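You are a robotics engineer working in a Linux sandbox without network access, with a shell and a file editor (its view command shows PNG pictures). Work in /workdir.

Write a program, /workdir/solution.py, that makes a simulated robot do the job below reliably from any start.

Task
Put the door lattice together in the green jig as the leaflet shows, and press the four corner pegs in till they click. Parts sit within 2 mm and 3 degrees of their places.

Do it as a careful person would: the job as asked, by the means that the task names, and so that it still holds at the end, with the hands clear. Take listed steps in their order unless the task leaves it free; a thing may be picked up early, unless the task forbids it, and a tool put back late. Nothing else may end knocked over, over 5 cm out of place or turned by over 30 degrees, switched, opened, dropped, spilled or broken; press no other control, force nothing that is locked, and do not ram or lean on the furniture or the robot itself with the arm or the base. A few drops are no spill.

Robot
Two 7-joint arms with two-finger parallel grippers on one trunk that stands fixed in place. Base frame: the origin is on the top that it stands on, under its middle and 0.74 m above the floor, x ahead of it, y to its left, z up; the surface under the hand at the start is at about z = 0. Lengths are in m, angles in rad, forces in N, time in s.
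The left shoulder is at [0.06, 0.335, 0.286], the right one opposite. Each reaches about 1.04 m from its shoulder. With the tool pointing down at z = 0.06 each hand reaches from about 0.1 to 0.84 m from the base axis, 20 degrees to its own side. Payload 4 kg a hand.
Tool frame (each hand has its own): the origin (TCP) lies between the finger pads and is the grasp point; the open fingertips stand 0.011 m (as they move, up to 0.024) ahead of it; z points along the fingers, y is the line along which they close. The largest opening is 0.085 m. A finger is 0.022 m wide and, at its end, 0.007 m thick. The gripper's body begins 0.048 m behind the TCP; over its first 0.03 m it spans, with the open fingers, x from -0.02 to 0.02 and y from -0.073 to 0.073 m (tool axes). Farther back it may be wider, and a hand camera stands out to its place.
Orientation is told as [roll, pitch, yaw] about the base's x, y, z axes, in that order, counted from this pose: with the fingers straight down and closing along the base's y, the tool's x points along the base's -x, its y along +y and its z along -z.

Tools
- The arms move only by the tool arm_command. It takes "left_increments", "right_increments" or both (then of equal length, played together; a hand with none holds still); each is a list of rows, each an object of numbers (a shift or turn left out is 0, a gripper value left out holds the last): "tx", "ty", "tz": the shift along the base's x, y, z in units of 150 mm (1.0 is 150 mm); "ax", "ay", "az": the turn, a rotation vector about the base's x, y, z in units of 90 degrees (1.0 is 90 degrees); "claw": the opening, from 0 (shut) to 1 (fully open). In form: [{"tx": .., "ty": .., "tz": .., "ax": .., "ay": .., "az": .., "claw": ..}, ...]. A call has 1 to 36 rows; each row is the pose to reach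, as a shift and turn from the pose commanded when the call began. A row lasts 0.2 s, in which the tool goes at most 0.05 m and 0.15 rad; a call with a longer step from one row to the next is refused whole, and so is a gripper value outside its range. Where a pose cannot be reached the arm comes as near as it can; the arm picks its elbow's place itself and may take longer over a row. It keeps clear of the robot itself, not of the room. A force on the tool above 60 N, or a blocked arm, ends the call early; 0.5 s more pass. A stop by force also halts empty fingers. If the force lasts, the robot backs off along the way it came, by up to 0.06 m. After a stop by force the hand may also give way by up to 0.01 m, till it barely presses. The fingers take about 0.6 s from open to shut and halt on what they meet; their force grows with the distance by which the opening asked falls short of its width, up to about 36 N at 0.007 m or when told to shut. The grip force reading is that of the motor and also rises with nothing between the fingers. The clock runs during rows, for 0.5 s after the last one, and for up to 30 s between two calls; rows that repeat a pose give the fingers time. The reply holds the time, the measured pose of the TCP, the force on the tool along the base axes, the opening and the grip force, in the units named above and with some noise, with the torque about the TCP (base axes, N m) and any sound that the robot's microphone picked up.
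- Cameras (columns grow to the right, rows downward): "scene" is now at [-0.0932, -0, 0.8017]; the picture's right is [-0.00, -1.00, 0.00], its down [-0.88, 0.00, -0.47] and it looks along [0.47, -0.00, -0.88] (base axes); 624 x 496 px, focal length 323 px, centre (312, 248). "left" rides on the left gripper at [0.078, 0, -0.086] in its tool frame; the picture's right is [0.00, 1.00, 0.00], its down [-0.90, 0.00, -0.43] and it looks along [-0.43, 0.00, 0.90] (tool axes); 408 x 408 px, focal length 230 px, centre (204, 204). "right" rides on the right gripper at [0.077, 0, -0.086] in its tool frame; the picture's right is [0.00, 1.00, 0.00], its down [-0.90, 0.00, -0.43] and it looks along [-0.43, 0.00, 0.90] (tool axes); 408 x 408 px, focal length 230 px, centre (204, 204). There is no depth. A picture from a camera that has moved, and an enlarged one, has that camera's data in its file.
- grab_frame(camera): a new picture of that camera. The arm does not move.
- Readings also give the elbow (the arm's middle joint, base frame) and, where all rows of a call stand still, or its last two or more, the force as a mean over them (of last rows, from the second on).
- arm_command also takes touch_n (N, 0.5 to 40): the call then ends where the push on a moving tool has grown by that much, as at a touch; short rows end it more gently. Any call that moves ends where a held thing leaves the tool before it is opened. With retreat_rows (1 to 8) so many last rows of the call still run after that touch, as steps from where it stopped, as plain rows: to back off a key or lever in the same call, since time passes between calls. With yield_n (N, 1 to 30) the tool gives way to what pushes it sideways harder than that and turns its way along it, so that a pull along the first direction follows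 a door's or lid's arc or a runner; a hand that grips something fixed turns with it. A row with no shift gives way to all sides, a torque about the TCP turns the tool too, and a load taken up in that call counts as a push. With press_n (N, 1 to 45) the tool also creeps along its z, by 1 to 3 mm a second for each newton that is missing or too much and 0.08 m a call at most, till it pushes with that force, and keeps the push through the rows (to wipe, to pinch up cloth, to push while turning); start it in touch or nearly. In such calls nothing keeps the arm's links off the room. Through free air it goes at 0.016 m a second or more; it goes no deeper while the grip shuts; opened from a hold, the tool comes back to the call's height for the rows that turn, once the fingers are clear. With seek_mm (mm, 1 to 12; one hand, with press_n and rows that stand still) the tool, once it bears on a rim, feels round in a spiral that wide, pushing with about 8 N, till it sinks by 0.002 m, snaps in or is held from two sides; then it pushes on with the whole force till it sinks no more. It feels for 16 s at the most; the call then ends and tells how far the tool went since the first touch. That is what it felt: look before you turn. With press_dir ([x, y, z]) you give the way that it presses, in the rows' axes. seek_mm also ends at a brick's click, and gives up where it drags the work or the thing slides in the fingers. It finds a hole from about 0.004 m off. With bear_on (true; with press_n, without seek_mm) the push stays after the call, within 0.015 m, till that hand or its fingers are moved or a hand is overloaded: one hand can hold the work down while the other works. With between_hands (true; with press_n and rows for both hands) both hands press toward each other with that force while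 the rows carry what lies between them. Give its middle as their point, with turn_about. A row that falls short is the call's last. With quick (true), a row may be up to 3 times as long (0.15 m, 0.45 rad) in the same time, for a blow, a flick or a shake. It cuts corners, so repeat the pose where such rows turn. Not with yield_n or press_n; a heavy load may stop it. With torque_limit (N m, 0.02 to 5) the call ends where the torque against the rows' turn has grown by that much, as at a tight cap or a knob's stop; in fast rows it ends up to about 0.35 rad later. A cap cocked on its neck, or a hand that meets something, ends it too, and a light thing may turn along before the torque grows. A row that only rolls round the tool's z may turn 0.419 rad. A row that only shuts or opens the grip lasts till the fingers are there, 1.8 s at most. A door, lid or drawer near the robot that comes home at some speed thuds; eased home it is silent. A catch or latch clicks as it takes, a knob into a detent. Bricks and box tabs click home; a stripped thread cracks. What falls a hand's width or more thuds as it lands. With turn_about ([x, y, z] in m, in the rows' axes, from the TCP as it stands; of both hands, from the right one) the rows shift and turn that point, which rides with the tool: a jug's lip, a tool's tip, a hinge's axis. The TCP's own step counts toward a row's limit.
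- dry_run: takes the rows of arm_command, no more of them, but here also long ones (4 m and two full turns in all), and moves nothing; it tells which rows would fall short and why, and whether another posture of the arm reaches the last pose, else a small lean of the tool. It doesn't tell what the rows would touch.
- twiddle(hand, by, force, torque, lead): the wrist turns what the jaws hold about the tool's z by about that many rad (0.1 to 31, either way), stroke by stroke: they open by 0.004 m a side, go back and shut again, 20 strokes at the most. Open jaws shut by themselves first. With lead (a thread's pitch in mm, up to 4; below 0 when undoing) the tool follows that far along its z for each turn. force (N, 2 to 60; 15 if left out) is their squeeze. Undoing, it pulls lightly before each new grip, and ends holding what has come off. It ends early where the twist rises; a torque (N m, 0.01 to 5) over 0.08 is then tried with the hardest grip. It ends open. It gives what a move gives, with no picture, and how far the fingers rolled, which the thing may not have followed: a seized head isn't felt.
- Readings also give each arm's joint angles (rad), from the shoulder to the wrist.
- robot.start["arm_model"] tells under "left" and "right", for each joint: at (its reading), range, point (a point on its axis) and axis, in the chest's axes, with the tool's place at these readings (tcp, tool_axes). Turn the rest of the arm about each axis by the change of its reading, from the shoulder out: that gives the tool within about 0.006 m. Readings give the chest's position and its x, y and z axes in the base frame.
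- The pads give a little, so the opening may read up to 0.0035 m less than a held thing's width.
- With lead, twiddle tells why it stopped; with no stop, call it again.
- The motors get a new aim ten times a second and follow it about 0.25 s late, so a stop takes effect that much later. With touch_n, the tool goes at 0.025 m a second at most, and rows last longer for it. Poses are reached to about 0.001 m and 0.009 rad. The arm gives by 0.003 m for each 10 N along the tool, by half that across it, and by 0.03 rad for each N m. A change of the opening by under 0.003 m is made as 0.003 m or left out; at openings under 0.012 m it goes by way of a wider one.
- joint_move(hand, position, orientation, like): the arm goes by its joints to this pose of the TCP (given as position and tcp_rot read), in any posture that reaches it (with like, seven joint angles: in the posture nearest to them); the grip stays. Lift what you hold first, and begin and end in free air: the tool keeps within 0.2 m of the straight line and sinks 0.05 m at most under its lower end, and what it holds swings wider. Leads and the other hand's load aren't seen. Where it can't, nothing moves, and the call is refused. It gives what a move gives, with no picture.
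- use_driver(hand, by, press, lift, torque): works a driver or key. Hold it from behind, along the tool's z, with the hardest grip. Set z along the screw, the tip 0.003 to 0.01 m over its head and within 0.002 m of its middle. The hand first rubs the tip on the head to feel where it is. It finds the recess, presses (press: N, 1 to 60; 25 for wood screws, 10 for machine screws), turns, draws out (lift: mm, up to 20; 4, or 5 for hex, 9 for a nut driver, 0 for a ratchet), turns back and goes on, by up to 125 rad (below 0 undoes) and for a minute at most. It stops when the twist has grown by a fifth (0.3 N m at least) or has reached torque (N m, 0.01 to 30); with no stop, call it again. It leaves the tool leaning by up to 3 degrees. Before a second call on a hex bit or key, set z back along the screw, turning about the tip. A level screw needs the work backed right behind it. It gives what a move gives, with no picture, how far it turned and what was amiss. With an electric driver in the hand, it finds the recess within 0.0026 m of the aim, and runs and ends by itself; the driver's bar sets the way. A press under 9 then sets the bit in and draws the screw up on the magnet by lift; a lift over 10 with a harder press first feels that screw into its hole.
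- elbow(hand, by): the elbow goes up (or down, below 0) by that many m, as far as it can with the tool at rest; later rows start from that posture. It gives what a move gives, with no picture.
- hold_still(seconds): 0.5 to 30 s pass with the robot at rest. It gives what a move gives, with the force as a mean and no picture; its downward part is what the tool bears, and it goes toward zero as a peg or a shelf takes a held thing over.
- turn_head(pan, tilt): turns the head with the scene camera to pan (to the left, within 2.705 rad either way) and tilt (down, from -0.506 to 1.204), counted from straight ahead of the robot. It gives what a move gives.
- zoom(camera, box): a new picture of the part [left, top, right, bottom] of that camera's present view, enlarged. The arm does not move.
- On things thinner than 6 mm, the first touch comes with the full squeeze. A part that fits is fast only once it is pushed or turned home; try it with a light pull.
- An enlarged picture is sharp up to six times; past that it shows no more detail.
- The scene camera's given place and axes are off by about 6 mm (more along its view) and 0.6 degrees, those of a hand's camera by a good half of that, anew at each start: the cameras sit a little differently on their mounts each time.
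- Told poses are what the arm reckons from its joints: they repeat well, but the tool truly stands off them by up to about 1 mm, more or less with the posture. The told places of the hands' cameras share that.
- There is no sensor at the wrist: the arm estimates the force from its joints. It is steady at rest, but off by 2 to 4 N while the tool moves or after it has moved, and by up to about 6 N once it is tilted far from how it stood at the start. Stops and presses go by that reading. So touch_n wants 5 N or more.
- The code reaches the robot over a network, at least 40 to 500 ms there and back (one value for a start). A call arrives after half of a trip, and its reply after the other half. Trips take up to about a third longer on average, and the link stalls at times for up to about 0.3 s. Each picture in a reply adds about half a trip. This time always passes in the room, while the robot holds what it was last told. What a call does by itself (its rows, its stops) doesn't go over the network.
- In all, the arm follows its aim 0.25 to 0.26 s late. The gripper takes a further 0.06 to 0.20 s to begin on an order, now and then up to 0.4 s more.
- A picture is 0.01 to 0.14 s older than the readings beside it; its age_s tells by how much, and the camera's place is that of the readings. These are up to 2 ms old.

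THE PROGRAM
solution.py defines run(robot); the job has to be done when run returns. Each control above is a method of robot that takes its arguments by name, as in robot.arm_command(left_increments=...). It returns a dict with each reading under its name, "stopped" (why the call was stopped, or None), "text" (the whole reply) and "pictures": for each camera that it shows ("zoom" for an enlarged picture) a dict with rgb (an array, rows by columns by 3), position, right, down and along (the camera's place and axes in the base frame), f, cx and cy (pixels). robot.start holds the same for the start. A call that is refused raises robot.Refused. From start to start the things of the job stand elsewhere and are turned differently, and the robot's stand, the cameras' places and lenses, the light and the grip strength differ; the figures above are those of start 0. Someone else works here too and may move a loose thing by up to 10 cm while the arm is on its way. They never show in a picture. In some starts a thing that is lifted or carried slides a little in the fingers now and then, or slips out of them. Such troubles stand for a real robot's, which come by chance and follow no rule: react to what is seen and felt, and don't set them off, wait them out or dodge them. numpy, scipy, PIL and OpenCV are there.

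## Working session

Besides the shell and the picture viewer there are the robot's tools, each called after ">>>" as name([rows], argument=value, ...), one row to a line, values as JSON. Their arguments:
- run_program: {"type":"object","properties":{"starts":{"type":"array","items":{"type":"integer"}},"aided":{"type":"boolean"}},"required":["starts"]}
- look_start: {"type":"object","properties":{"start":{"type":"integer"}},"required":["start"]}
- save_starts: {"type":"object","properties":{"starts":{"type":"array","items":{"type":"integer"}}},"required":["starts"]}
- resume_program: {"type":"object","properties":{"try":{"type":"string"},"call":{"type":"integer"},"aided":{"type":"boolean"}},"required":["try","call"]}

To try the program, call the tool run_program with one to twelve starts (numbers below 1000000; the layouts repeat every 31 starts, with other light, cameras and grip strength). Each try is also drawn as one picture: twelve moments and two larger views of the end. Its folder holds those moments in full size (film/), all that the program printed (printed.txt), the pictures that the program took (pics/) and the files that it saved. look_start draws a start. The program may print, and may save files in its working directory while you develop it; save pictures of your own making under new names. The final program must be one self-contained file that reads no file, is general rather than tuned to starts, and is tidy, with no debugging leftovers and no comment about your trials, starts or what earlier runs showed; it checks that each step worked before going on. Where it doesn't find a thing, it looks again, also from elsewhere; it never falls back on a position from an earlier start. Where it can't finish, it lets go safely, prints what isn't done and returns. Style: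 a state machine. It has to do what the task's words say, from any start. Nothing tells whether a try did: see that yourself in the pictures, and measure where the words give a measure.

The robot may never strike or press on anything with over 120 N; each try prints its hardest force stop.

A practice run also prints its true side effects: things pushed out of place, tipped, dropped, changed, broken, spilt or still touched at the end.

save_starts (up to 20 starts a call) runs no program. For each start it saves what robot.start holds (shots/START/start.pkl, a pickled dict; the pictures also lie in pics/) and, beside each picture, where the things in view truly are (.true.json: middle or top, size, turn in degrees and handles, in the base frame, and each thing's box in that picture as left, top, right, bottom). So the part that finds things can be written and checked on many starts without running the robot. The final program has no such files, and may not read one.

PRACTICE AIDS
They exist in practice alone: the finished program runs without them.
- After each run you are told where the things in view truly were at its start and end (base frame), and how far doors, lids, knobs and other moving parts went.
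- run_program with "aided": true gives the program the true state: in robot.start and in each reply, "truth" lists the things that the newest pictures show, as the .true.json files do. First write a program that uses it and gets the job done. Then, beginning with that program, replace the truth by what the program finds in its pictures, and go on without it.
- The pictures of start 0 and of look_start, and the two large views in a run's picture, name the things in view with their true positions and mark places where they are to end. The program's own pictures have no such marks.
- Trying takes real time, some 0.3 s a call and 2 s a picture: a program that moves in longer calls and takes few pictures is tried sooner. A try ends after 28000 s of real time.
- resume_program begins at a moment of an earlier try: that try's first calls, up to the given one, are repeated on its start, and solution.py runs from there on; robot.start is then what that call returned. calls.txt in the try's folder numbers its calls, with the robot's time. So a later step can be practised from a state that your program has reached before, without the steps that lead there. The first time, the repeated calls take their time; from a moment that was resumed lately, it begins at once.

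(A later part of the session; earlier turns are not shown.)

```bash
cd /workdir && cat src/c_vision.py src/d_detect.py
```

```text
# ---------------------------------------------------------------- pictures

def ramp(value, zero, one):
    return np.clip((value - zero) / (one - zero), 0, 1)


def tones(rgb, table_colour):
    """Redness, yellowness and brightness of colours, as logarithms counted from the table's colour."""
    r, g, b = np.moveaxis(np.log(np.maximum(rgb, 0) + 4) - np.log(table_colour + 4), -1, 0)
    yellow = (r + g) / 2 - b
    return r - g - 0.38 * yellow, yellow, (r + g + b) / 3


def likeness(colour, red, yellow):
    """From 0 to 1: how well a hue suits a material."""
    if colour == "green":
        return ramp(red, -0.07, -0.14)
    if colour == "pale":
        return ramp(yellow, 0.02, 0.08) * ramp(red, 0.09, 0.04) * ramp(red, -0.12, -0.06)
    if colour == "brown":
        return ramp(yellow, 0.06, 0.14) * ramp(red, 0.13, 0.09)
    return ramp(red, 0.05, 0.11) * ramp(yellow, -0.17, -0.1)


@dataclass
class Camera:
    """What has been learnt about one camera."""
    correction: np.ndarray = field(default_factory=lambda: np.eye(4))
    table_colour: np.ndarray = field(default_factory=lambda: np.array([80.0, 74.0, 62.0]))


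class View:
    """One picture. blockers are the robot's own (body, pose) pairs that may hide things in it."""

    def __init__(self, picture, camera, blockers=()):
        self.camera, self.blockers = camera, list(blockers)
        self.f, self.centre = picture["f"], np.array([picture["cx"], picture["cy"]])
        self.rgb = cv2.GaussianBlur(picture["rgb"].astype(np.float32), (0, 0), 0.7)
        self.size = np.array(self.rgb.shape[1::-1])
        self.told = pose(picture["position"])
        u, _, v = np.linalg.svd(np.stack([picture["right"], picture["down"], picture["along"]], axis=1))
        self.told[:3, :3] = u @ v

    @property
    def eye(self):
        return self.told @ self.camera.correction

    def pixels(self, in_camera):
        return self.centre + self.f * in_camera[..., :2] / np.maximum(in_camera[..., 2:], 1e-3)

    def project(self, points):
        return self.pixels(carry(inverse(self.eye), points))

    def shows(self, uv, margin=3):
        return ((uv > margin) & (uv < self.size - margin)).all(axis=-1)

    def on_level(self, uv, z):
        """Where the rays through these pixels meet a height."""
        eye = self.eye
        rays = np.concatenate([(uv - self.centre) / self.f, np.ones_like(uv[..., :1])], axis=-1) @ eye[:3, :3].T
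        return eye[:3, 3] + rays * (z - eye[2, 3]) / np.minimum(rays[..., 2:], -1e-3)

    def sample(self, image, uv):
        uv = (uv - 0.5).astype(np.float32)
        return cv2.remap(image, uv[..., 0], uv[..., 1], cv2.INTER_LINEAR, borderMode=cv2.BORDER_REPLICATE)

    def hidden(self, points, things=()):
        """Which points lie behind the robot or behind one of the things."""
        out, eye = np.zeros(len(points), bool), self.eye[:3, 3]
        limit = 1 - 1.5 * MM / np.linalg.norm(points - eye, axis=1)
        for body, at in self.blockers + [(thing.body, thing.pose) for thing in things]:
            into = inverse(at)
            out |= body.strike(carry(into, eye), carry(into, points)) < limit
        return out

    def grid(self, step):
        return np.stack(np.meshgrid(*(np.arange(step / 2, n, step) for n in self.size)), axis=-1)

    @cached_property
    def tones(self):
        """Redness, yellowness, and brightness against the table round about."""
        red, yellow, light = tones(cv2.GaussianBlur(self.rgb, (0, 0), 0.8), self.camera.table_colour)
        table = ((np.abs(red) < 0.04) & (np.abs(yellow) < 0.05)).astype(np.float32)
        small = tuple(int(n) for n in self.size // 8)
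        weight, total = (cv2.GaussianBlur(cv2.resize(a.astype(np.float32), small, interpolation=cv2.INTER_AREA), (0, 0), 6)
                         for a in (table, table * light))
        around = cv2.resize(total / (weight + 0.01), tuple(int(n) for n in self.size))
        return np.dstack([red, yellow, light - around]).astype(np.float32)

    def evidence(self, colour):
        """A picture of how much each pixel looks like a material."""
        red, yellow, light = np.moveaxis(self.tones, -1, 0)
        out = likeness(colour, red, yellow)
        if colour == "pale":
            out = out * ramp(yellow / 0.12 + light / 0.35, 0.6, 1.2)
        return out.astype(np.float32)


# ---------------------------------------------------------------- fitting shapes to outlines

FIXED = 1e-6
CONTRAST = np.array([[1 / 3, 1 / 3, 1 / 3], [2, -2, 0], [1, 1, -2]], np.float32)


class Outline:
    """Points on a body's visible outline in a view, and how like its edge the picture is across each of them."""

    def __init__(self, view, body, in_camera, others, reach):
        self.view = view
        eye = inverse(in_camera)[:3, 3]
        a, b, outward, rim = body.contour(eye)
        length, distance = np.linalg.norm(b - a, axis=1), np.linalg.norm((a + b) / 2 - eye, axis=1)
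        pitch = np.where(length > 0.1, 9.0, 4.0) * distance / view.f
        counts = np.minimum(np.round(length / pitch + 0.15), 80).astype(int)
        edge = np.repeat(np.arange(len(a)), counts)
        share = (np.arange(len(edge)) - np.repeat(np.cumsum(counts) - counts, counts) + 0.5) / counts[edge]
        points = a[edge] + share[:, None] * (b - a)[edge]
        normals = unit(np.cross(a - eye, b - eye))
        normals = (normals * np.sign((normals * outward).sum(axis=1))[:, None])[edge]
        keep = view.shows(view.pixels(carry(in_camera, points)), 4)
        points, normals, rim = points[keep], normals[keep], rim[edge][keep]

        pixel = np.linalg.norm(points - eye, axis=1)[:, None] / view.f
        close, clear = body.strike(eye, points + 2e-5 * normals), body.strike(eye, points + 2 * pixel * normals)
        keep = np.where(rim, close > 0.995, np.isinf(close) & np.isinf(clear))
        keep &= ~view.hidden(carry(view.eye @ in_camera, points), others)
        self.points, self.rim = points[keep], rim[keep]
        self.uv = view.pixels(carry(in_camera, self.points))
        self.normals = unit((normals[keep] @ in_camera[:3, :3].T)[:, :2])
        self.pixel = pixel[keep, 0]
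        if len(self.points):
            self.scan(body.colour, max(2.0, reach / np.median(self.pixel)))

    def scan(self, colour, reach):
        steps = int(2 * min(reach, 60))
        offsets = np.arange(-steps - 5, steps + 6) / 2
        along = self.normals[:, ::-1] * [1, -1]
        line = self.uv[:, None] + offsets[None, :, None] * self.normals[:, None]
        rgb = sum(self.view.sample(self.view.rgb, line + k * along[:, None]) for k in (-1.5, 0, 1.5)) / 3
        slope = np.linalg.norm((rgb[:, 7:-3] - rgb[:, 3:-7]) @ CONTRAST.T, axis=2)
        red, yellow, light = tones(rgb, self.view.camera.table_colour)
        like = likeness(colour, red, yellow)
        inside, outside = like[:, :-10], like[:, 10:]
        gate = np.where(self.rim[:, None], ramp(light[:, :-10] - light[:, 10:], 0.05, 0.25), 1 - 0.7 * outside)
        self.offsets, self.slope = offsets[5:-5], slope
        self.response = inside * gate * slope / (slope + 0.12 * rgb[:, 5:-5].mean(axis=2) + 2)

    def misfit(self, in_camera):
        """How many pixels each point has moved outward, with the body at another pose."""
        return ((self.view.pixels(carry(in_camera, self.points)) - self.uv) * self.normals).sum(axis=1)

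    def edges(self, expected, spread):
        """For each point the offset of the best edge near the expected offset, and its strength."""
        low, mid, high = self.slope[:, :-2], self.slope[:, 1:-1], self.slope[:, 2:]
        peaks = np.where((mid >= low) & (mid > high), self.response[:, 1:-1], 0)
        nearness = np.exp(-0.5 * ((self.offsets[1:-1] - expected[:, None]) / spread[:, None]) ** 2)
        at = np.arange(len(peaks)), (peaks * nearness).argmax(axis=1)
        fine = 0.25 * (low[at] - high[at]) / np.minimum(low[at] - 2 * mid[at] + high[at], -1e-6)
        return self.offsets[1:-1][at[1]] + np.clip(fine, -0.5, 0.5), peaks[at]


@dataclass
class Sight:
    """A body in a view; place gives its pose in the camera's frame from the unknowns of a fit."""
    view: View
    body: Body
    place: object
    others: list = field(default_factory=list)


@dataclass
class Fit:
    """A fit's unknowns, their uncertainty, the share of outline points that lie on edges, and their number."""
    values: np.ndarray
    doubt: np.ndarray
    support: float
    count: int


def fit(sights, spread, reaches, search=None):
    """Find the unknowns (0 give or take spread) that lay the bodies' outlines on the pictures' edges.

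    Each round looks as far for edges as its reach. With search, the unknowns are first tried over that range.
    """
    spread = np.array(spread, float)
    values, nudges = np.zeros(len(spread)), np.diag(spread * 0.01)
    for turn, reach in enumerate(reaches):
        outlines, slopes = [], []
        for sight in sights:
            outline = Outline(sight.view, sight.body, sight.place(values), sight.others, reach)
            if len(outline.points):
                outlines.append(outline)
                slopes.append(np.stack([outline.misfit(sight.place(values + n)) for n in nudges], axis=1) / 0.01)
        if sum(len(o.points) for o in outlines) < 8:
            return Fit(values, spread, 0.0, 0)
        step, window = np.zeros(len(spread)), reach
        if turn == 0 and search is not None:
            step, window = best_trial(outlines, slopes, np.array(search) / spread, reach / 6), reach / 6
        found = [o.edges(J @ step, np.maximum(window / o.pixel, 1.0)) for o, J in zip(outlines, slopes)]
        offsets, strength = (np.concatenate(a) for a in zip(*found))
        J, pixel = np.vstack(slopes), np.concatenate([o.pixel for o in outlines])
        trust = ramp(strength, 0.1, 0.5)
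        for scale in np.geomspace(1, 0.2, 8):
            error = J @ step - offsets
            weight = trust / (1 + (error / np.maximum(scale * window / pixel, 0.6)) ** 2) ** 2
            normal = J.T @ (J * weight[:, None]) + np.eye(len(spread))
            step = np.linalg.solve(normal, J.T @ (weight * offsets) - values / spread)
        values = values + step * spread
    on_edge = (np.abs(J @ step - offsets) < np.maximum(0.7 * MM / pixel, 1.2)) & (strength > 0.12)
    return Fit(values, np.sqrt(np.diag(np.linalg.inv(normal))) * spread, on_edge.mean(), len(on_edge))


def best_trial(outlines, slopes, limits, blur):
    """The best of many evenly scattered values of the unknowns."""
    roots = np.sqrt([2, 3, 5, 7, 11, 13, 17, 19, 23, 29])[:len(limits)]
    trials = (2 * ((np.arange(2500)[:, None] * roots + 0.5) % 1) - 1) * limits
    score = 0
    for outline, J in zip(outlines, slopes):
        width = 2 * int(blur / np.median(outline.pixel)) + 1
        response = ndimage.gaussian_filter1d(ndimage.maximum_filter1d(outline.response, width, axis=1), width / 2, axis=1)
        response = np.pad(response, ((0, 0), (1, 1)))
        rows = np.arange(0, len(J), 1 + len(J) // 300)
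        columns = np.clip(np.round(2 * (trials @ J[rows].T - outline.offsets[0])) + 1, 0, response.shape[1] - 1)
        score = score + response[rows, columns.astype(int)].mean(axis=1) * len(J)
    return trials[np.argmax(score)]


def moved(T, values):
    """A pose shifted by the first three values and turned by the last three, in the base's axes."""
    out = pose(turn=values[3:]) @ T
    out[:3, 3] = T[:3, 3] + values[:3]
    return out


def refine(thing, views, others, spread, reach):
    """The thing at the pose that suits the views best, and the fit.

    spread tells how far it may be shifted and turned, along and about level axes whose x is its heading.
    """
    axes, spread = flat(0, 0, 0, heading(thing.pose))[:3, :3], np.maximum(spread, FIXED)

    def at(values):
        return moved(thing.pose, (values.reshape(2, 3) @ axes.T).ravel())

    def placer(view):
        into = inverse(view.eye)
        return lambda values: into @ at(values)

    sights = [Sight(view, thing.body, placer(view), others) for view in views]
    result = fit(sights, spread, (reach, 2 * MM, MM), spread * [1, 1, 1, 0, 1, 1])
    return Thing(thing.kind, at(result.values), result.support), result


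# ---------------------------------------------------------------- finding things

AREA_LOW, AREA_HIGH, CELL = np.array([-0.06, -0.70]), np.array([0.66, 0.70]), 1.5 * MM
FAMILIES = {"red": ("rail", "stile", "dark"), "pale": ("pale",)}


def jig_things(at):
    return [Thing("plate", at), Thing("cradles", at)]


def learn_table_colour(views):
    """Take a camera's colour balance from the commonest colour on the table."""
    colours = []
    for view in views:
        uv = view.grid(6)
        spots = view.on_level(uv, 0).reshape(-1, 3)
        keep = (spots[:, 0] > 0.1) & (spots[:, 0] < 0.55) & (np.abs(spots[:, 1]) < 0.6) & ~view.hidden(spots)
        colours.append(view.sample(cv2.blur(view.rgb, (3, 3)), uv).reshape(-1, 3)[keep])
    colours, guess = np.vstack(colours), Camera().table_colour
    for width in (0.12, 0.08, 0.05, 0.05):
        red, yellow, _ = tones(colours, guess)
        near = (np.abs(red) < 0.7 * width) & (np.abs(yellow) < width)
        if near.sum() > 50:
            guess = np.median(colours[near], axis=0)
    views[0].camera.table_colour = guess


class Mosaic:
    """The table from above, put together from views: for each cell the view that sees it best."""

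    def __init__(self, views, level, known):
        self.views = views
        edge = np.vstack([v.on_level(v.size * np.array([[0, 0], [0, 1], [1, 0], [1, 1.0]]), level) for v in views])
        low, high = np.maximum(edge.min(axis=0)[:2], AREA_LOW), np.minimum(edge.max(axis=0)[:2], AREA_HIGH)
        x, y = np.meshgrid(*(np.arange(a, max(b, a + 2 * CELL), CELL) for a, b in zip(low, high)), indexing="ij")
        self.low, self.points = low, np.dstack([x, y, np.full_like(x, level)])
        self.source, sharpest = np.full(x.shape, -1), np.zeros(x.shape)
        for index, view in enumerate(views):
            seen = view.shows(view.project(self.points), 1)
            coarse = self.points[::2, ::2]
            free = seen[::2, ::2].copy()
            free[free] = ~view.hidden(coarse[free], known)
            seen &= np.repeat(np.repeat(free, 2, axis=0), 2, axis=1)[:x.shape[0], :x.shape[1]]
            sharpness = seen * view.f / np.linalg.norm(self.points - view.eye[:3, 3], axis=2) ** 2
            self.source[sharpness > sharpest] = index
            sharpest = np.maximum(sharpness, sharpest)

    def paint(self, image_of):
        out = np.zeros(self.source.shape, np.float32)
        for index, view in enumerate(self.views):
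            mine = self.source == index
            out[mine] = view.sample(image_of(view), view.project(self.points))[mine]
        return out

    def votes(self, colour):
        """1 where a material is seen, -1 where another is, 0 where nothing can be seen."""
        return (2 * self.paint(lambda view: view.evidence(colour)) - 1) * (self.source >= 0)
< truncated lines 313-319 >
... out, into = np.zeros(self.source.shape, bool), inverse(thing.pose)
        near = np.linalg.norm(self.points - thing.middle, axis=2) < np.linalg.norm(thing.body.high) + 0.04
        for index, view in enumerate(self.views):
            mine = near & (self.source == index)
            out[mine] = np.isfinite(thing.body.strike(carry(into, view.eye[:3, 3]), carry(into, self.points[mine])))
        return ndimage.binary_dilation(out, iterations=margin)

    def views_of(self, spots):
        cells = np.clip(np.round((spots[:, :2] - self.low) / CELL).astype(int), 0, np.array(self.source.shape) - 1)
        return [self.views[i] for i in np.unique(self.source[cells[:, 0], cells[:, 1]]) if i >= 0]


def blobs(mask, least_area):
    labels, count = ndimage.label(mask)
    sizes = np.bincount(labels.ravel(), minlength=count + 1)
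    return [labels == k for k in np.argsort(-sizes) if k and sizes[k] * CELL ** 2 >= least_area]


def oblong(points):
    """Middle, yaw of the long side, and the two side lengths of the least rectangle round the points."""
    middle, sides, angle = cv2.minAreaRect((points[:, :2] / MM).astype(np.float32))
    return np.array(middle) * MM, angle * DEG + (math.pi / 2) * (sides[1] > sides[0]), max(sides) * MM, min(sides) * MM


def find_jig(views):
    """The jig's pose, with its x toward the robot's left, or None."""
    mosaic = Mosaic(views, PLATE_TOP * MM, [])
    for blob in blobs(ndimage.binary_opening(mosaic.votes("green") > 0, iterations=3), 0.02):
        middle, yaw, length, width = oblong(mosaic.points[blob])
        if abs(length - 0.316) < 0.03 and abs(width - 0.244) < 0.03:
            return flat(*middle, 0, math.pi / 2 + wrap(yaw - math.pi / 2, math.pi))
    return None


def find_leaflet(views, jig):
    """The leaflet, placed by its lower edge, or None."""
    mosaic = Mosaic(views, 0.0, jig_things(jig))
    white = (mosaic.paint(lambda v: v.tones[..., 2]) > 0.3) & (mosaic.paint(lambda v: v.tones[..., 1]) < -0.03)
    for blob in blobs(ndimage.binary_closing(white, iterations=2) & (mosaic.points[..., 0] > jig[0, 3]), 0.008):
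        columns = np.flatnonzero(blob.any(axis=0))
        front = mosaic.points[blob.argmax(axis=0)[columns], columns]
        inner = front[len(front) // 4:-len(front) // 4]
        slope, offset = np.polyfit(inner[:, 1], inner[:, 0], 1)
        edge = front[np.abs(front[:, 0] - slope * front[:, 1] - offset) < 0.008]
        if len(edge) and np.ptp(edge[:, 1]) > 0.3:
            y = (edge[:, 1].min() + edge[:, 1].max()) / 2
            return Thing("leaflet", flat(slope * y + offset, y, 0, -math.atan(slope)))
    return None


def resting(kind, x, y, yaw, turn=(0, 0, 0), floor=0.0):
    """A thing that is turned like this and lies on a level floor."""
    T = flat(x, y, 0, yaw) @ pose(turn=turn)
    return Thing(kind, shifted(T, UP * (floor - carry(T, SHAPES[kind].corners)[:, 2].min())))


def on_the_level(shift, turn):
    """The spread and the reach for a fit in which a thing can only slide and spin."""
    return [shift, shift, 0, 0, 0, turn], 1.5 * shift


def follow(thing, views, others):
    """Fit a thing that is thought to lie about where it was last seen."""
    return refine(thing, views, others, *on_the_level(4 * MM, (15 if thing.kind == "peg" else 2) * DEG))


def unexplained(candidates, views, others):
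    """For each candidate, the share of the colours' variance round them that its faces do not account for."""
    left, total = np.zeros(len(candidates)), 1e-9
    for view in views:
        mask = np.zeros(view.size[::-1], np.uint8)
        for thing in candidates:
            cv2.fillConvexPoly(mask, cv2.convexHull(np.clip(view.project(thing.corners), -5000, 5000).astype(np.int32)), 1)
        rows, columns = np.nonzero(cv2.dilate(mask, np.ones((5, 5), np.uint8)))
        pick = slice(None, None, 1 + len(rows) // 6000)
        rows, columns = rows[pick], columns[pick]
        spots = view.on_level(np.stack([columns, rows], axis=1) + 0.5, candidates[0].middle[2])
        free = ~view.hidden(spots, others)
        if free.sum() < 20:
            continue
        spots, eye = spots[free], view.eye[:3, 3]
        colours = view.tones[rows[free], columns[free]] * [3, 2, 1]
        total += colours.var(axis=0).sum() * len(colours)
        for index, thing in enumerate(candidates):
            into = inverse(thing.pose)
            hit = thing.body.strike(carry(into, eye), carry(into, spots))
            level = (eye + np.minimum(hit, 9)[:, None] * (spots - eye)) @ thing.upward
            face = np.isfinite(hit) * (1 + (level > (thing.corners @ thing.upward).max() - 0.8 * MM))
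            left[index] += sum(colours[face == k].var(axis=0).sum() * (face == k).sum() for k in np.unique(face))
    return left / total


def likeliest(guesses, views, others, spread, reach):
    """The guess that accounts best for the views once it is fitted, or None if none does."""
    fits = [refine(thing, views, others, spread, reach)[0] for thing in guesses]
    fits = [thing for thing in fits if thing.quality > (0.6 if thing.kind == "peg" else 0.55)]
    if not fits:
        return None
    marks = unexplained(fits, views, others) - 0.4 * np.array([thing.quality for thing in fits])
    log('   likeliest', *['%s %.2f' % (desc(t), m) for m, t in sorted(zip(marks, fits), key=lambda p: p[0])[:4]]) if spread[2] else 0  #DEV
    return fits[int(np.argmin(marks))]


def bar_guesses(colour, centre, along, votes_at, rolls=4):
    """Bars on a line, rolled in so many ways, whose lengths suit the votes for their colour along it."""
    steps = np.arange(-0.36, 0.36, 2 * MM)
    line, across = centre + steps[:, None] * along, unit(np.cross(UP, along))
    profile = np.mean([votes_at(line + k * MM * across) for k in (-3, 0, 3)], axis=0)
    guesses = []
    for kind in FAMILIES[colour]:
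        half = SHAPES[kind].high[0]
        score = np.convolve(profile, np.ones(int(half / MM)), "same") * 2 * MM - 9 * (np.abs(steps) > half)
        T = pose(line[int(np.median(np.flatnonzero(score > score.max() - 3 * MM)))])
        T[:3, :3] = np.stack([along, across, np.cross(along, across)], axis=1)
        guesses += [(score.max(), Thing(kind, T @ pose(turn=(k * 2 * math.pi / rolls, 0, 0)))) for k in range(rolls)]
    top = max(score for score, _ in guesses)
    return [thing for score, thing in guesses if score > max(0.05, top - 0.04)]


def peg_guesses(head, floor):
    """Pegs with their heads about at a spot, lying any way round or standing on their heads."""
    return [resting("peg", *(head[:2] - 5 * MM * flat(0, 0, 0, yaw)[:2, 0]), yaw, (0, math.pi / 2, 0), floor)
            for yaw in np.arange(8) * 45 * DEG] + [resting("peg", *head[:2], 0, (math.pi, 0, 0), floor)]


def laid_flat(thing, floor=0.0):
    """The thing as it would lie on a level floor, with the same side up."""
    T = moved(thing.pose, [0, 0, 0, *unit(np.cross(thing.upward, UP)) * math.acos(min(1.0, thing.upward[2]))])
    return Thing(thing.kind, shifted(T, UP * (floor - carry(T, thing.body.corners)[:, 2].min())), thing.quality)


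def best_line(points):
    """A point on the narrow strip that holds most of the points, and the strip's yaw."""
    best = (-1, None, None)
    for yaw in np.arange(0, 180, 1.5) * DEG:
        across = points[:, :2] @ [-math.sin(yaw), math.cos(yaw)]
        counts = ndimage.gaussian_filter1d(np.bincount(((across - across.min()) / MM).astype(int)).astype(float), 5,
                                           mode="constant")
        if counts.max() > best[0]:
            best = (counts.max(), np.abs(across - across.min() - (counts.argmax() + 0.5) * MM) < 0.009, yaw)
    return points[best[1]].mean(axis=0), best[2]


def find_bars(mosaic, colour, others):
    """The bars of one family of colours that lie flat on the table."""
    votes, found = mosaic.votes(colour), []
    untried = ndimage.binary_opening(ndimage.binary_closing(votes > 0, iterations=2), iterations=2)
    for _ in range(16):
        patches = blobs(untried, 600 * MM ** 2)
        if not patches:
            break
        centre, yaw = best_line(mosaic.points[patches[0]])
        along, across = flat(0, 0, 0, yaw)[:3, :2].T
        guesses = map(laid_flat, bar_guesses(colour, centre, along, lambda line: mosaic.read(votes, line)))
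        strip = patches[0] & (np.abs((mosaic.points - centre) @ across) < 0.012)
        bar = likeliest(guesses, mosaic.views_of(mosaic.points[strip]), others + found, *on_the_level(7 * MM, 2.5 * DEG))
        if bar:
            found.append(bar)
            strip = mosaic.covered(bar)
            votes[strip] = 0
        untried &= ~strip
    return found


def find_block(mosaic, others):
    brown = (mosaic.votes("brown") > 0) & (mosaic.paint(lambda v: v.tones[..., 2]) < 0.2)
    for blob in blobs(ndimage.binary_opening(brown, iterations=8), 0.003):
        middle, yaw, _, _ = oblong(mosaic.points[blob])
        block, _ = refine(resting("block", *middle, yaw), mosaic.views_of(mosaic.points[blob]), others, *on_the_level(0.01, 4 * DEG))
        if block.quality > 0.5:
            return [block]
    return []


def find_pegs(mosaic, others):
    """The pegs on the table."""
    mask, found = mosaic.votes("pale") > 0, []
    for thing in others:
        if thing.body.colour in ("pale", "brown"):
            mask &= ~mosaic.covered(thing, 1)
    for blob in blobs(ndimage.binary_opening(ndimage.binary_closing(mask)), 70 * MM ** 2)[:14]:
        depth = ndimage.distance_transform_edt(blob)
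        if depth.max() * CELL < 3.5 * MM or blob.sum() * CELL ** 2 > 900 * MM ** 2:
            continue
        head, views = mosaic.points[depth > 0.8 * depth.max()].mean(axis=0), mosaic.views_of(mosaic.points[blob])
        if peg := likeliest(peg_guesses(head, 0.0), views, others + found, *on_the_level(4 * MM, 25 * DEG)):
            found.append(peg)
    return found


def find_loose(views, known):
    """Everything loose that the views show on the table."""
    mosaic = Mosaic(views, HEIGHT / 2 * MM, known)
    found = find_block(mosaic, known)
    for colour in ("red", "pale"):
        found += find_bars(Mosaic(views, HEIGHT / 2 * MM, known + found), colour, known + found)
    return found + find_pegs(mosaic, known + found)


def novelty(view, colour, known):
    """A picture of where a colour is seen that no known thing accounts for."""
    rows, columns = np.nonzero(view.evidence(colour) > 0.5)
    alike = [thing for thing in known if thing.body.colour in (colour, "brown", None) or thing.kind in FAMILIES[colour]]
    mask = np.zeros(view.size[::-1], bool)
    mask[rows, columns] = ~view.hidden(view.on_level(np.stack([columns, rows], axis=1) + 0.5, -5 * MM), alike)
    return ndimage.binary_opening(mask).astype(np.float32)


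def look_up(view, image, points):
    """The picture's values at points in space; 0 outside of it."""
    uv = view.project(points)
    columns, rows = np.clip(uv, 0, view.size - 1).astype(int).T
    return image[rows, columns] * view.shows(uv)


def consent(views, colour, points, known):
    """From -1 to 1: how far the views that can see each point agree that it has a colour."""
    seen = np.array([view.shows(view.project(points)) & ~view.hidden(points, known) for view in views])
    votes = np.array([2 * look_up(view, view.evidence(colour), points) - 1 for view in views])
    return (votes * seen).sum(axis=0) / np.maximum(seen.sum(axis=0), 2)


def fullest_rod(points):
    """The points that lie in the one straight rod, about as thick as a bar, that holds the most of them."""
    pairs = points[np.random.default_rng(0).integers(len(points), size=(200, 2))]
    rods = [np.linalg.norm(np.cross(points - a, unit(b - a)), axis=1) < 0.014
            for a, b in pairs if np.linalg.norm(b - a) > 0.06 and abs(unit(b - a)[2]) < 0.4]
    return max(rods, key=np.sum, default=np.zeros(len(points), bool))


def find_astray(views, spot, known):
    """The parts round a spot that are not known, however and on whatever they lie, from views from several sides."""
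    step, found = 3 * MM, []
    axes = [np.arange(at - 0.25, at + 0.25, step) for at in spot[:2]] + [np.arange(step, 0.07, step)]
    grid = np.stack(np.meshgrid(*axes, indexing="ij"), axis=-1)
    grid_points = grid.reshape(-1, 3)

    def filled(colour):
        mask = sum(look_up(view, novelty(view, colour, known + found), grid_points) for view in views) >= 2
        mask &= ((grid_points[:, :2] > AREA_LOW) & (grid_points[:, :2] < AREA_HIGH)).all(axis=1)
        mask[mask] = consent(views, colour, grid_points[mask], known + found) > 0.45
        return mask.reshape(grid.shape[:3])

    def accept(thing):
        good = thing is not None and thing.quality > 0.62
        if good:
            found.append(thing if thing.aloft else laid_flat(thing))
        return good

    for colour in FAMILIES:
        points = grid[filled(colour)]
        for _ in range(3):
            rod = fullest_rod(points) if len(points) else []
            log('   rod', colour, len(points), np.sum(rod))  #DEV
            if np.sum(rod) < 100:
                break
            centre = points[rod].mean(axis=0)
            along = np.linalg.svd(points[rod] - centre, full_matrices=False)[2][0]
            guesses = bar_guesses(colour, centre, along, lambda line: consent(views, colour, line, known + found), 12)
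            if accept(likeliest(guesses, views, known + found, [6 * MM, 4 * MM, 6 * MM, 0.2, 0.05, 0.03], 9 * MM)):
                points = grid[filled(colour)]
            points = points[np.linalg.norm(np.cross(points - centre, along), axis=1) > 0.018]
    labels, _ = ndimage.label(filled("pale"))
    sizes = np.bincount(labels.ravel())
    for label in [k for k in np.argsort(-sizes) if k and 15 < sizes[k] < 600][:6]:
        head = grid[labels == label].mean(axis=0)
        log('   lump', sizes[label], head * 1000)  #DEV
        guesses = peg_guesses(head, max(0.0, head[2] - PEG_RADIUS * MM))
        accept(likeliest(guesses, views, known + found, [4 * MM, 4 * MM, 5 * MM, 0.1, 0.1, 0.4], 7 * MM))
    return found


def calibrate(views, jig, others=(), hold_jig=False):
    """Correct the mounting of the views' camera from the jig. Returns the jig's pose and the fit."""
    camera = views[0].camera
    before = camera.correction
    spread = [5 * MM] * 3 + [0.01] * 3 + ([FIXED] * 4 if hold_jig else [0.02, 0.02, 0.5 * MM, 0.05])

    def jig_at(values):
        return moved(jig, [*values[6:9], 0, 0, values[9]])

    def placer(view):
        return lambda values: inverse(view.told @ before @ pose(values[:3], values[3:6])) @ jig_at(values)

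    plate, posts = jig_things(jig)
    sights = [Sight(view, plate.body, placer(view), [posts, *others]) for view in views]
    sights += [Sight(view, posts.body, placer(view), list(others)) for view in views]
    result = fit(sights, spread, np.array([20, 12, 6, 3, 1.5, 1]) * MM)
    camera.correction = before @ pose(result.values[:3], result.values[3:6])
    return jig_at(result.values), result
```

```bash
cd /workdir && cat src/e_arm.py src/f_bench.py
```

```text
# ---------------------------------------------------------------- arms

TOOL_DOWN = np.diag([-1.0, 1.0, -1.0])
FULL_GAP = 85.3 * MM
UPPER_ARM, FOREARM, WRIST_TO_TCP = 0.4208, 0.3144, 0.3095


class Trouble(Exception):
    """A step cannot be done as things stand. spots are where a part may now lie astray."""

    def __init__(self, text, spots=()):
        super().__init__(text)
        self.spots = list(spots)


def stance(xyz, yaw, tilt=0.0, roll=0.0):
    """A tool pose. The camera is on the side behind the yaw; a tilt above 0 raises it over the fingers."""
    T = pose(xyz)
    T[:3, :3] = Rotation.from_euler("xyz", [roll, tilt, yaw]).as_matrix() @ TOOL_DOWN
    return T


def angles_of(tool):
    """Yaw, tilt and roll of a tool pose."""
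    return Rotation.from_matrix(tool[:3, :3] @ TOOL_DOWN).as_euler("xyz")[::-1]


def apart(a, b):
    """How far two poses are apart, counting a turn as the shift that it makes 0.1 m from the axis."""
    return max(np.linalg.norm(a[:3, 3] - b[:3, 3]), 0.1 * np.linalg.norm(a[:3, :3] - b[:3, :3]) / math.sqrt(2))


def eased(count):
    t = np.arange(1, count + 1) / count
    return 0.5 * t + 0.25 * (1 - np.cos(math.pi * t))


def straight(start, goal, step, turn_step=0.11):
    """Poses on the straight way from start to goal, starting and ending gently."""
    shift, turn = goal[:3, 3] - start[:3, 3], turn_of(goal @ inverse(start))
    count = int(max(np.linalg.norm(shift) / step, np.linalg.norm(turn) / turn_step)) + 1
    out = []
    for t in eased(count):
        T = pose(turn=turn * t) @ start
        T[:3, 3] = start[:3, 3] + shift * t
        out.append(T)
    return out


class Arm:
    """One arm: where it can reach, and its moves."""

    def __init__(self, rig, name):
        self.rig, self.name = rig, name
        self.side = 1 if name == "left" else -1
        model = rig.robot.start["arm_model"][name]
        self.limits = np.array(model["range"])
        self.shoulder = np.array(rig.readings["chest position"]) + [*model["point"][0][:2], 0]
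        self.parking = stance(self.shoulder + [0.04, self.side * 0.325, -0.025], math.pi)
        self.camera = Camera()
        self.lens = View(rig.robot.start["pictures"][name], self.camera)
        self.mount = inverse(self.tool) @ self.lens.told
        self.held, self.mishaps = None, []

    def read(self, what):
        return self.rig.readings[f"{self.name}_{what}"]

    @property
    def tool(self):
        roll, tilt, yaw = self.read("tcp_rot")
        return stance(self.read("position"), yaw, tilt, roll)

    @property
    def gap(self):
        return self.read("finger_gap")

    @property
    def cramped(self):
        """Whether a joint stands at an end of its range."""
        return np.abs(self.limits - np.array(self.read("joint angles"))[:, None]).min() < 0.08

    def posture(self, tool):
        """With the elbow up: the wrist's distance from the shoulder, and the last three joints' angles."""
        along = tool[:3, 2]
        to_wrist = tool[:3, 3] - WRIST_TO_TCP * along - self.shoulder
        span = np.linalg.norm(to_wrist)
        normal = unit(np.cross(UP, to_wrist))
        cos = np.clip((span ** 2 + FOREARM ** 2 - UPPER_ARM ** 2) / (2 * span * FOREARM), -1, 1)
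        forearm = (cos * to_wrist + math.sqrt(1 - cos ** 2) * np.cross(normal, to_wrist)) / span
        hinge = unit(np.cross(forearm, along))
        swing = math.atan2(np.cross(normal, hinge) @ forearm, normal @ hinge)
        twist = math.atan2(np.cross(-hinge, tool[:3, 1]) @ along, -hinge @ tool[:3, 1])
        return span, swing, math.acos(np.clip(forearm @ along, -1, 1)), twist

    def joints(self, tool):
        """The seven joint angles for a pose, with the elbow up."""
        span, swing, bend, twist = self.posture(tool)
        x, y, z = tool[:3, 3] - WRIST_TO_TCP * tool[:3, 2] - self.shoulder
        lift = math.acos(np.clip((span ** 2 + UPPER_ARM ** 2 - FOREARM ** 2) / (2 * span * UPPER_ARM), -1, 1))
        fold = math.acos(np.clip((span ** 2 - UPPER_ARM ** 2 - FOREARM ** 2) / (2 * UPPER_ARM * FOREARM), -1, 1))
        return [-self.side * math.atan2(y, x), math.atan2(math.hypot(x, y), z) - lift, 0.0, fold,
                self.side * swing, bend, self.side * twist]

    def repose(self, goal):
        """Go to a pose in free air by the joints, ending with the elbow up; failing that, on an arc."""
        try:
            self.rig.call("joint_move", hand=self.name, position=[float(v) for v in goal[:3, 3]],
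                          orientation=[float(v) for v in angles_of(goal)[::-1]], like=self.joints(goal))
        except self.rig.robot.Refused:
            self.play(self.swing(self.tool, goal, 0.035))

    def strain(self, tool):
        """0 for an easy pose; it grows near the joints' limits, the robot's body and past mishaps, up to inf."""
        span, swing, bend, twist = self.posture(tool)
        x, y, _ = tool[:3, 3] - WRIST_TO_TCP * tool[:3, 2] - self.shoulder
        inward = -self.side * math.atan2(y, x)
        from_twin = math.hypot(x, y + 2 * self.shoulder[1])
        spare = min((span - 0.255) / 0.05, (0.715 - span) / 0.06, (bend - 0.2) / 0.3, (1.95 - bend) / 0.3,
                    (2.0 - abs(swing)) / 0.8, (2.75 - abs(twist)) / 0.6, (1.3 - inward) / 0.4, (from_twin - 0.2) / 0.1)
        if spare < 0:
            return math.inf
        return max(0.0, 1 - spare) ** 2 + 2 * sum(apart(tool, T) < 0.02 for T in self.mishaps)

    def effort(self, tool):
        """The strain of working at a pose, to which the hand comes from above."""
        return max(self.strain(tool), self.strain(shifted(tool, 0.06 * UP)))

    def swing(self, start, goal, step):
        """Poses from start to goal on an arc round the shoulder, turning the way that the wrist allows."""
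        def polar(T):
            x, y, z = T[:3, 3] - [*self.shoulder[:2], 0]
            return np.array([math.hypot(x, y), math.atan2(y, x), z, *angles_of(T)])

        def between(a, b):
            length = max(np.linalg.norm([b[0] - a[0], (b[1] - a[1]) * max(a[0], b[0]), b[2] - a[2]]) / step,
                         np.abs(b[3:] - a[3:]).sum() / 0.11)
            return [stance((self.shoulder[0] + r * math.cos(az), self.shoulder[1] + r * math.sin(az), z), *turns)
                    for r, az, z, *turns in a + np.outer(eased(int(length) + 1), b - a)]

        def jump(poses):
            twists = [self.posture(T)[3] for T in [start] + poses]
            return np.abs(np.diff(twists)).max()

        a, b = polar(start), polar(goal)
        b[3] = a[3] + wrap(b[3] - a[3])
        short_way = between(a, b)
        if jump(short_way) < 2.5:
            return short_way
        b[3] -= math.copysign(2 * math.pi, b[3] - a[3])
        return min(short_way, between(a, b), key=jump)

    def sees(self, tool, points, gap):
        """Which points the camera would see from a tool pose."""
        points = carry(inverse(tool), points)
        seen = carry(inverse(self.mount @ self.camera.correction), points)
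        inside = self.lens.shows(self.lens.pixels(seen), 12)
        return inside & (gripper_body(round(gap / MM)).strike(self.mount[:3, 3], points) > 1)

    def view(self, points=None):
        """A picture from the hand; with points, one that is enlarged round them."""
        box = None
        if points is not None:
            size = self.lens.size[0]
            uv = self.lens.pixels(carry(inverse(self.tool @ self.mount @ self.camera.correction), points))
            half = np.clip(np.ptp(uv, axis=0).max() / 2 + 30, size / 6, size / 2)
            middle = np.clip((uv.min(axis=0) + uv.max(axis=0)) / 2, half, size - half)
            box = [*(middle - half), *(middle + half)]
        return self.rig.view(self.name, self.camera, box, [(gripper_body(round(self.gap / MM)), self.tool)])

    @property
    def load(self):
        """What the hand holds, as a list of things in the base frame."""
        return [self.held.seen_from(self.tool)] if self.held else []

    @property
    def upright_load(self):
        """The held thing as it would be turned with the hand straight down."""
        return self.held.seen_from(stance((0, 0, 0), 0))

    @property
    def outfit(self):
        """The hand and what it holds, as things that may be in the other hand's way."""
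        return [Thing("hand", self.tool)] + self.load

    def play(self, poses, gap=None, **options):
        """Move through the poses. Returns why the move was stopped, or None."""
        base = self.tool
        while poses:
            rows = []
            for T in poses[:36]:
                turn = turn_of(T @ inverse(base))
                if np.linalg.norm(turn) > 2.9:
                    break
                values = [*(T[:3, 3] - base[:3, 3]) / 0.15, *turn / (math.pi / 2)]
                rows.append(dict(zip(("tx", "ty", "tz", "ax", "ay", "az"), map(float, values))))
                if gap is not None:
                    rows[-1]["claw"] = float(np.clip(gap / FULL_GAP, 0, 1))
            before = self.load
            stopped = self.rig.call("arm_command", **{f"{self.name}_increments": rows}, **options)["stopped"]
            if self.held and self.gap < 2.5 * MM:
                last_seen, self.held = (self.load + before if stopped else before + self.load), None
                raise Trouble(f"a {NAMES[last_seen[0].kind]} slipped out of the fingers", [thing.middle for thing in last_seen])
            if stopped:
                return stopped
            base, poses = poses[len(rows) - 1], poses[len(rows):]
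        return None

    def line(self, goal, step=0.02, gap=None, **options):
        return self.play(straight(self.tool, goal, step) + [goal], gap, **options)

    def grip(self, gap):
        return self.play([self.tool] * 2, gap)

    def rise(self, by, gap=None):
        return self.line(shifted(self.tool, UP * by), gap=gap)

    def miss(self, goal):
        """How far the hand is from a pose, where height and lean count little."""
        shift, turn = goal[:3, 3] - self.tool[:3, 3], turn_of(goal @ inverse(self.tool))
        return max(np.linalg.norm(shift * [1, 1, 0.3]), np.linalg.norm(turn * [0.03, 0.03, 0.1]))

    def settle(self, goal, within=0.25 * MM):
        """Go to a pose close by, and correct what is left."""
        for slack in np.array([0, 0, 0.15, 0.3, 0.5]) * MM:
            if self.miss(goal) > within + slack and self.line(goal, 0.01):
                raise Trouble("the hand met something")
        if self.miss(goal) > 2 * MM:
            self.mishaps.append(goal)
            raise Trouble("the hand does not reach its pose")

    def back_off(self, by):
        return self.line(self.tool @ pose((0, 0, -by)))

    def lower(self, goal, force, step=0.005):
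        """Go down to a pose till the hand meets that force (None: the arm's own limit). Returns how far it stays above."""
        self.line(goal, step, **({"touch_n": force} if force else {}))
        return self.tool[2, 3] - goal[2, 3]

    def take(self, thing, width, opening):
        """Shut the fingers on a thing; open them again if they do not find its width."""
        self.grip(0)
        log('   grip', self.gap * 1000, self.read('grasp_force'), self.read('contact_force'))  #DEV
        if abs(self.gap - width + MM) < 3 * MM:
            self.held = thing.held_by(self.tool)
        else:
            self.grip(opening)
        return self.held is not None

    def let_go(self, gap):
        self.held = None
        self.grip(gap)


class Rig:
    """The robot: its latest readings, its arms and its cameras."""

    def __init__(self, robot):
        self.robot, self.readings = robot, dict(robot.start)
        self.arms = [Arm(self, name) for name in ("left", "right")]
        self.posts = [Thing("trunk", np.eye(4))] + [Thing("post", flat(*arm.shoulder[:2])) for arm in self.arms]
        self.camera, self.clicks = Camera(), 0

    def other(self, arm):
        return next(other for other in self.arms if other is not arm)

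    def call(self, control, **arguments):
        reply = getattr(self.robot, control)(**arguments)
        self.readings.update(reply)
        self.clicks += any(line.startswith("heard") and ("snap" in line or "click" in line) for line in reply["text"].split("\n"))
        return reply

    def view(self, name, camera, box=None, blockers=()):
        if box is None:
            picture = self.robot.grab_frame(camera=name)["pictures"][name]
        else:
            picture = self.robot.zoom(camera=name, box=[float(v) for v in box])["pictures"]["zoom"]
        return View(picture, camera, [(post.body, post.pose) for post in self.posts] + list(blockers))

    def scene_views(self):
        """Enlarged pictures from the head that cover the table."""
        whole, views = self.view("scene", self.camera), []
        for xs in ((0.0, 0.34), (0.28, 0.66)):
            for ys in ((0.22, 0.68), (-0.24, 0.24), (-0.68, -0.22)):
                uv = np.clip(whole.project([(x, y, 0) for x in xs for y in ys]), 0, whole.size)
                if np.ptp(uv, axis=0).min() > 20:
                    views.append(self.view("scene", self.camera, [*uv.min(axis=0), *uv.max(axis=0)]))
        return views


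# ---------------------------------------------------------------- what is known of the table

def clearance(points, things, most=0.02):
    """The least distance from the points to the things, up to most."""
    least = most
    for thing in things:
        local = carry(inverse(thing.pose), points)
        near = np.maximum(thing.body.low - local, local - thing.body.high).max(axis=1) < least
        if near.any():
            least = min(least, thing.body.distance(local[near]).min())
    return least


def share_seen(points, views, others=()):
    return np.any([view.shows(view.project(points)) & ~view.hidden(points, others) for view in views], axis=0).mean()


def shown_well(thing, views, others):
    """Whether the views show a thing whole and, for a bar, far enough from the side to tell where its notches are."""
    across = np.cross(UP, thing.pose[:3, 0])
    aslant = [view for view in views if thing.kind not in BARS or abs(unit(view.eye[:3, 3] - thing.middle) @ across) > 0.2]
    ends = thing.spine(5 * MM if thing.kind in BARS else 0) + UP * 5 * MM
    return bool(aslant) and share_seen(ends, aslant, others) == 1


class Bench:
    """The jig, the places in it that are filled, what lies loose, and what stands in the way."""

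    def __init__(self, jig, walls):
        self.jig, self.walls = jig, walls
        self.steps, self.filled, self.loose = lattice_places(), [], []

    @property
    def built(self):
        return jig_things(self.jig) + [place.seen_from(self.jig) for place in self.filled]

    @property
    def everything(self):
        return self.walls + self.built + self.loose

    @property
    def strays(self):
        """The loose things that lie on the jig or on each other, the highest first."""
        return sorted((thing for thing in self.loose if thing.aloft), key=lambda thing: -thing.middle[2])

    @property
    def wanted(self):
        """The kinds of all the parts that are not in yet."""
        return [place.kind for step in self.steps for place in step if place not in self.filled]

    def open_places(self):
        """The empty places of the first step that is not complete."""
        for step in self.steps:
            places = [place for place in step if place not in self.filled]
            if places:
                return places
        return []

    def track(self, views):
        """Follow the loose things that the views show, and forget those that have gone. Returns those that are there."""
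        fixed, kept, there = self.walls + self.built, [], []
        for thing in self.loose:
            if share_seen(thing.spine(), views, fixed) < 0.3:
                kept.append(thing)
                continue
            fresh, result = follow(thing, views, fixed + [other for other in self.loose if other is not thing])
            if result.support > 0.55:
                there.append(fresh if result.doubt[:2].max() < MM else thing)
        self.loose = kept + there
        return there

    def update(self, views):
        """Bring the loose things up to date where the views show the table. Returns those that they show well."""
        fixed = self.walls + self.built
        tracked = [thing for thing in self.track(views) if shown_well(thing, views, fixed)]
        kept = [thing for thing in self.loose if thing.aloft or thing not in tracked]
        found = find_loose(views, fixed + kept)
        found += [thing for thing in tracked if not thing.aloft and clearance(thing.spine(-4 * MM), found) > 2 * MM]
        self.loose = kept + found
        return [thing for thing in self.loose if thing in tracked or (thing in found and shown_well(thing, views, fixed))]

    def locate_jig(self, view, others=(), doubt=1.0, mark=None):
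        """Fit the jig, or a part in it as a mark, to a view from a hand, so that its pose suits that camera there."""
        into, parts = inverse(view.eye), jig_things(np.eye(4)) + self.filled

        def sight(part):
            rest = [other.seen_from(self.jig) for other in parts if other is not part] + self.loose + list(others)
            return Sight(view, part.body, lambda values: into @ moved(self.jig, values) @ part.pose, rest)

        spread = doubt * np.array([2 * MM, 2 * MM, 0.7 * MM, 0.002, 0.002, 0.01])
        result = fit([sight(part) for part in ([mark] if mark else parts[:2])], spread, (5 * MM * doubt, 2 * MM, MM),
                     spread * [2, 2, 0, 0, 0, 0] if mark else None)
        log('   jig', result.values * 1000, result.doubt * 1000, '%.2f' % result.support, result.count)  #DEV
        if result.support > 0.5:
            seen = moved(self.jig, result.values)
            self.jig = flat(*seen[:3, 3], heading(seen))
        show(view, self.built + list(others), 'jig')  #DEV
        return result.support > 0.5

    def stile_under(self, place):
        return min((part for part in self.filled if part.kind == "stile"), key=lambda part: abs(part.middle[0] - place.middle[0]))

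    def measure(self, place, sightings):
        """How far the part of a place is off sideways and how far it stands proud (inf if it is not seen there).

        sightings are views, each with the jig's pose in it.
        """
        def sight(view, jig):
            into = inverse(view.eye) @ jig
            rest = [part.seen_from(jig) for part in jig_things(np.eye(4)) + self.filled if part is not place]
            return Sight(view, place.body, lambda values: into @ moved(start, values), rest + self.loose)

        if place.kind == "peg":
            start = shifted(place.pose, UP * 6 * MM)
            spread, search = [0.4 * MM, 0.4 * MM, 6 * MM, 0.03, 0.03, FIXED], [0, 0, 9 * MM, 0, 0, 0]
        else:
            start, tip = place.pose, np.abs(place.pose[1::-1, 0])
            spread, search = [2 * MM, 2 * MM, 4 * MM, *(0.003 + 0.03 * tip), 0.02], None
        result = fit([sight(*sighting) for sighting in sightings], spread, (8 * MM, 4 * MM, 2 * MM, MM), search)
        seen = Thing(place.kind, moved(start, result.values), result.support)
        log('   measure', place.kind, place.middle * 1000, (seen.spine(0, 2) - place.spine(0, 2)).ravel() * 1000, result.doubt * 1000, '%.2f' % result.support, result.count)  #DEV
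        for view, jig in sightings: show(view, [seen.seen_from(jig)], 'measure')  #DEV
        error = seen.spine(0, 2) - place.spine(0, 2)
        return (np.abs(error[:, :2]).max(), error[:, 2].max()) if result.support > 0.6 else (math.inf, math.inf)
```

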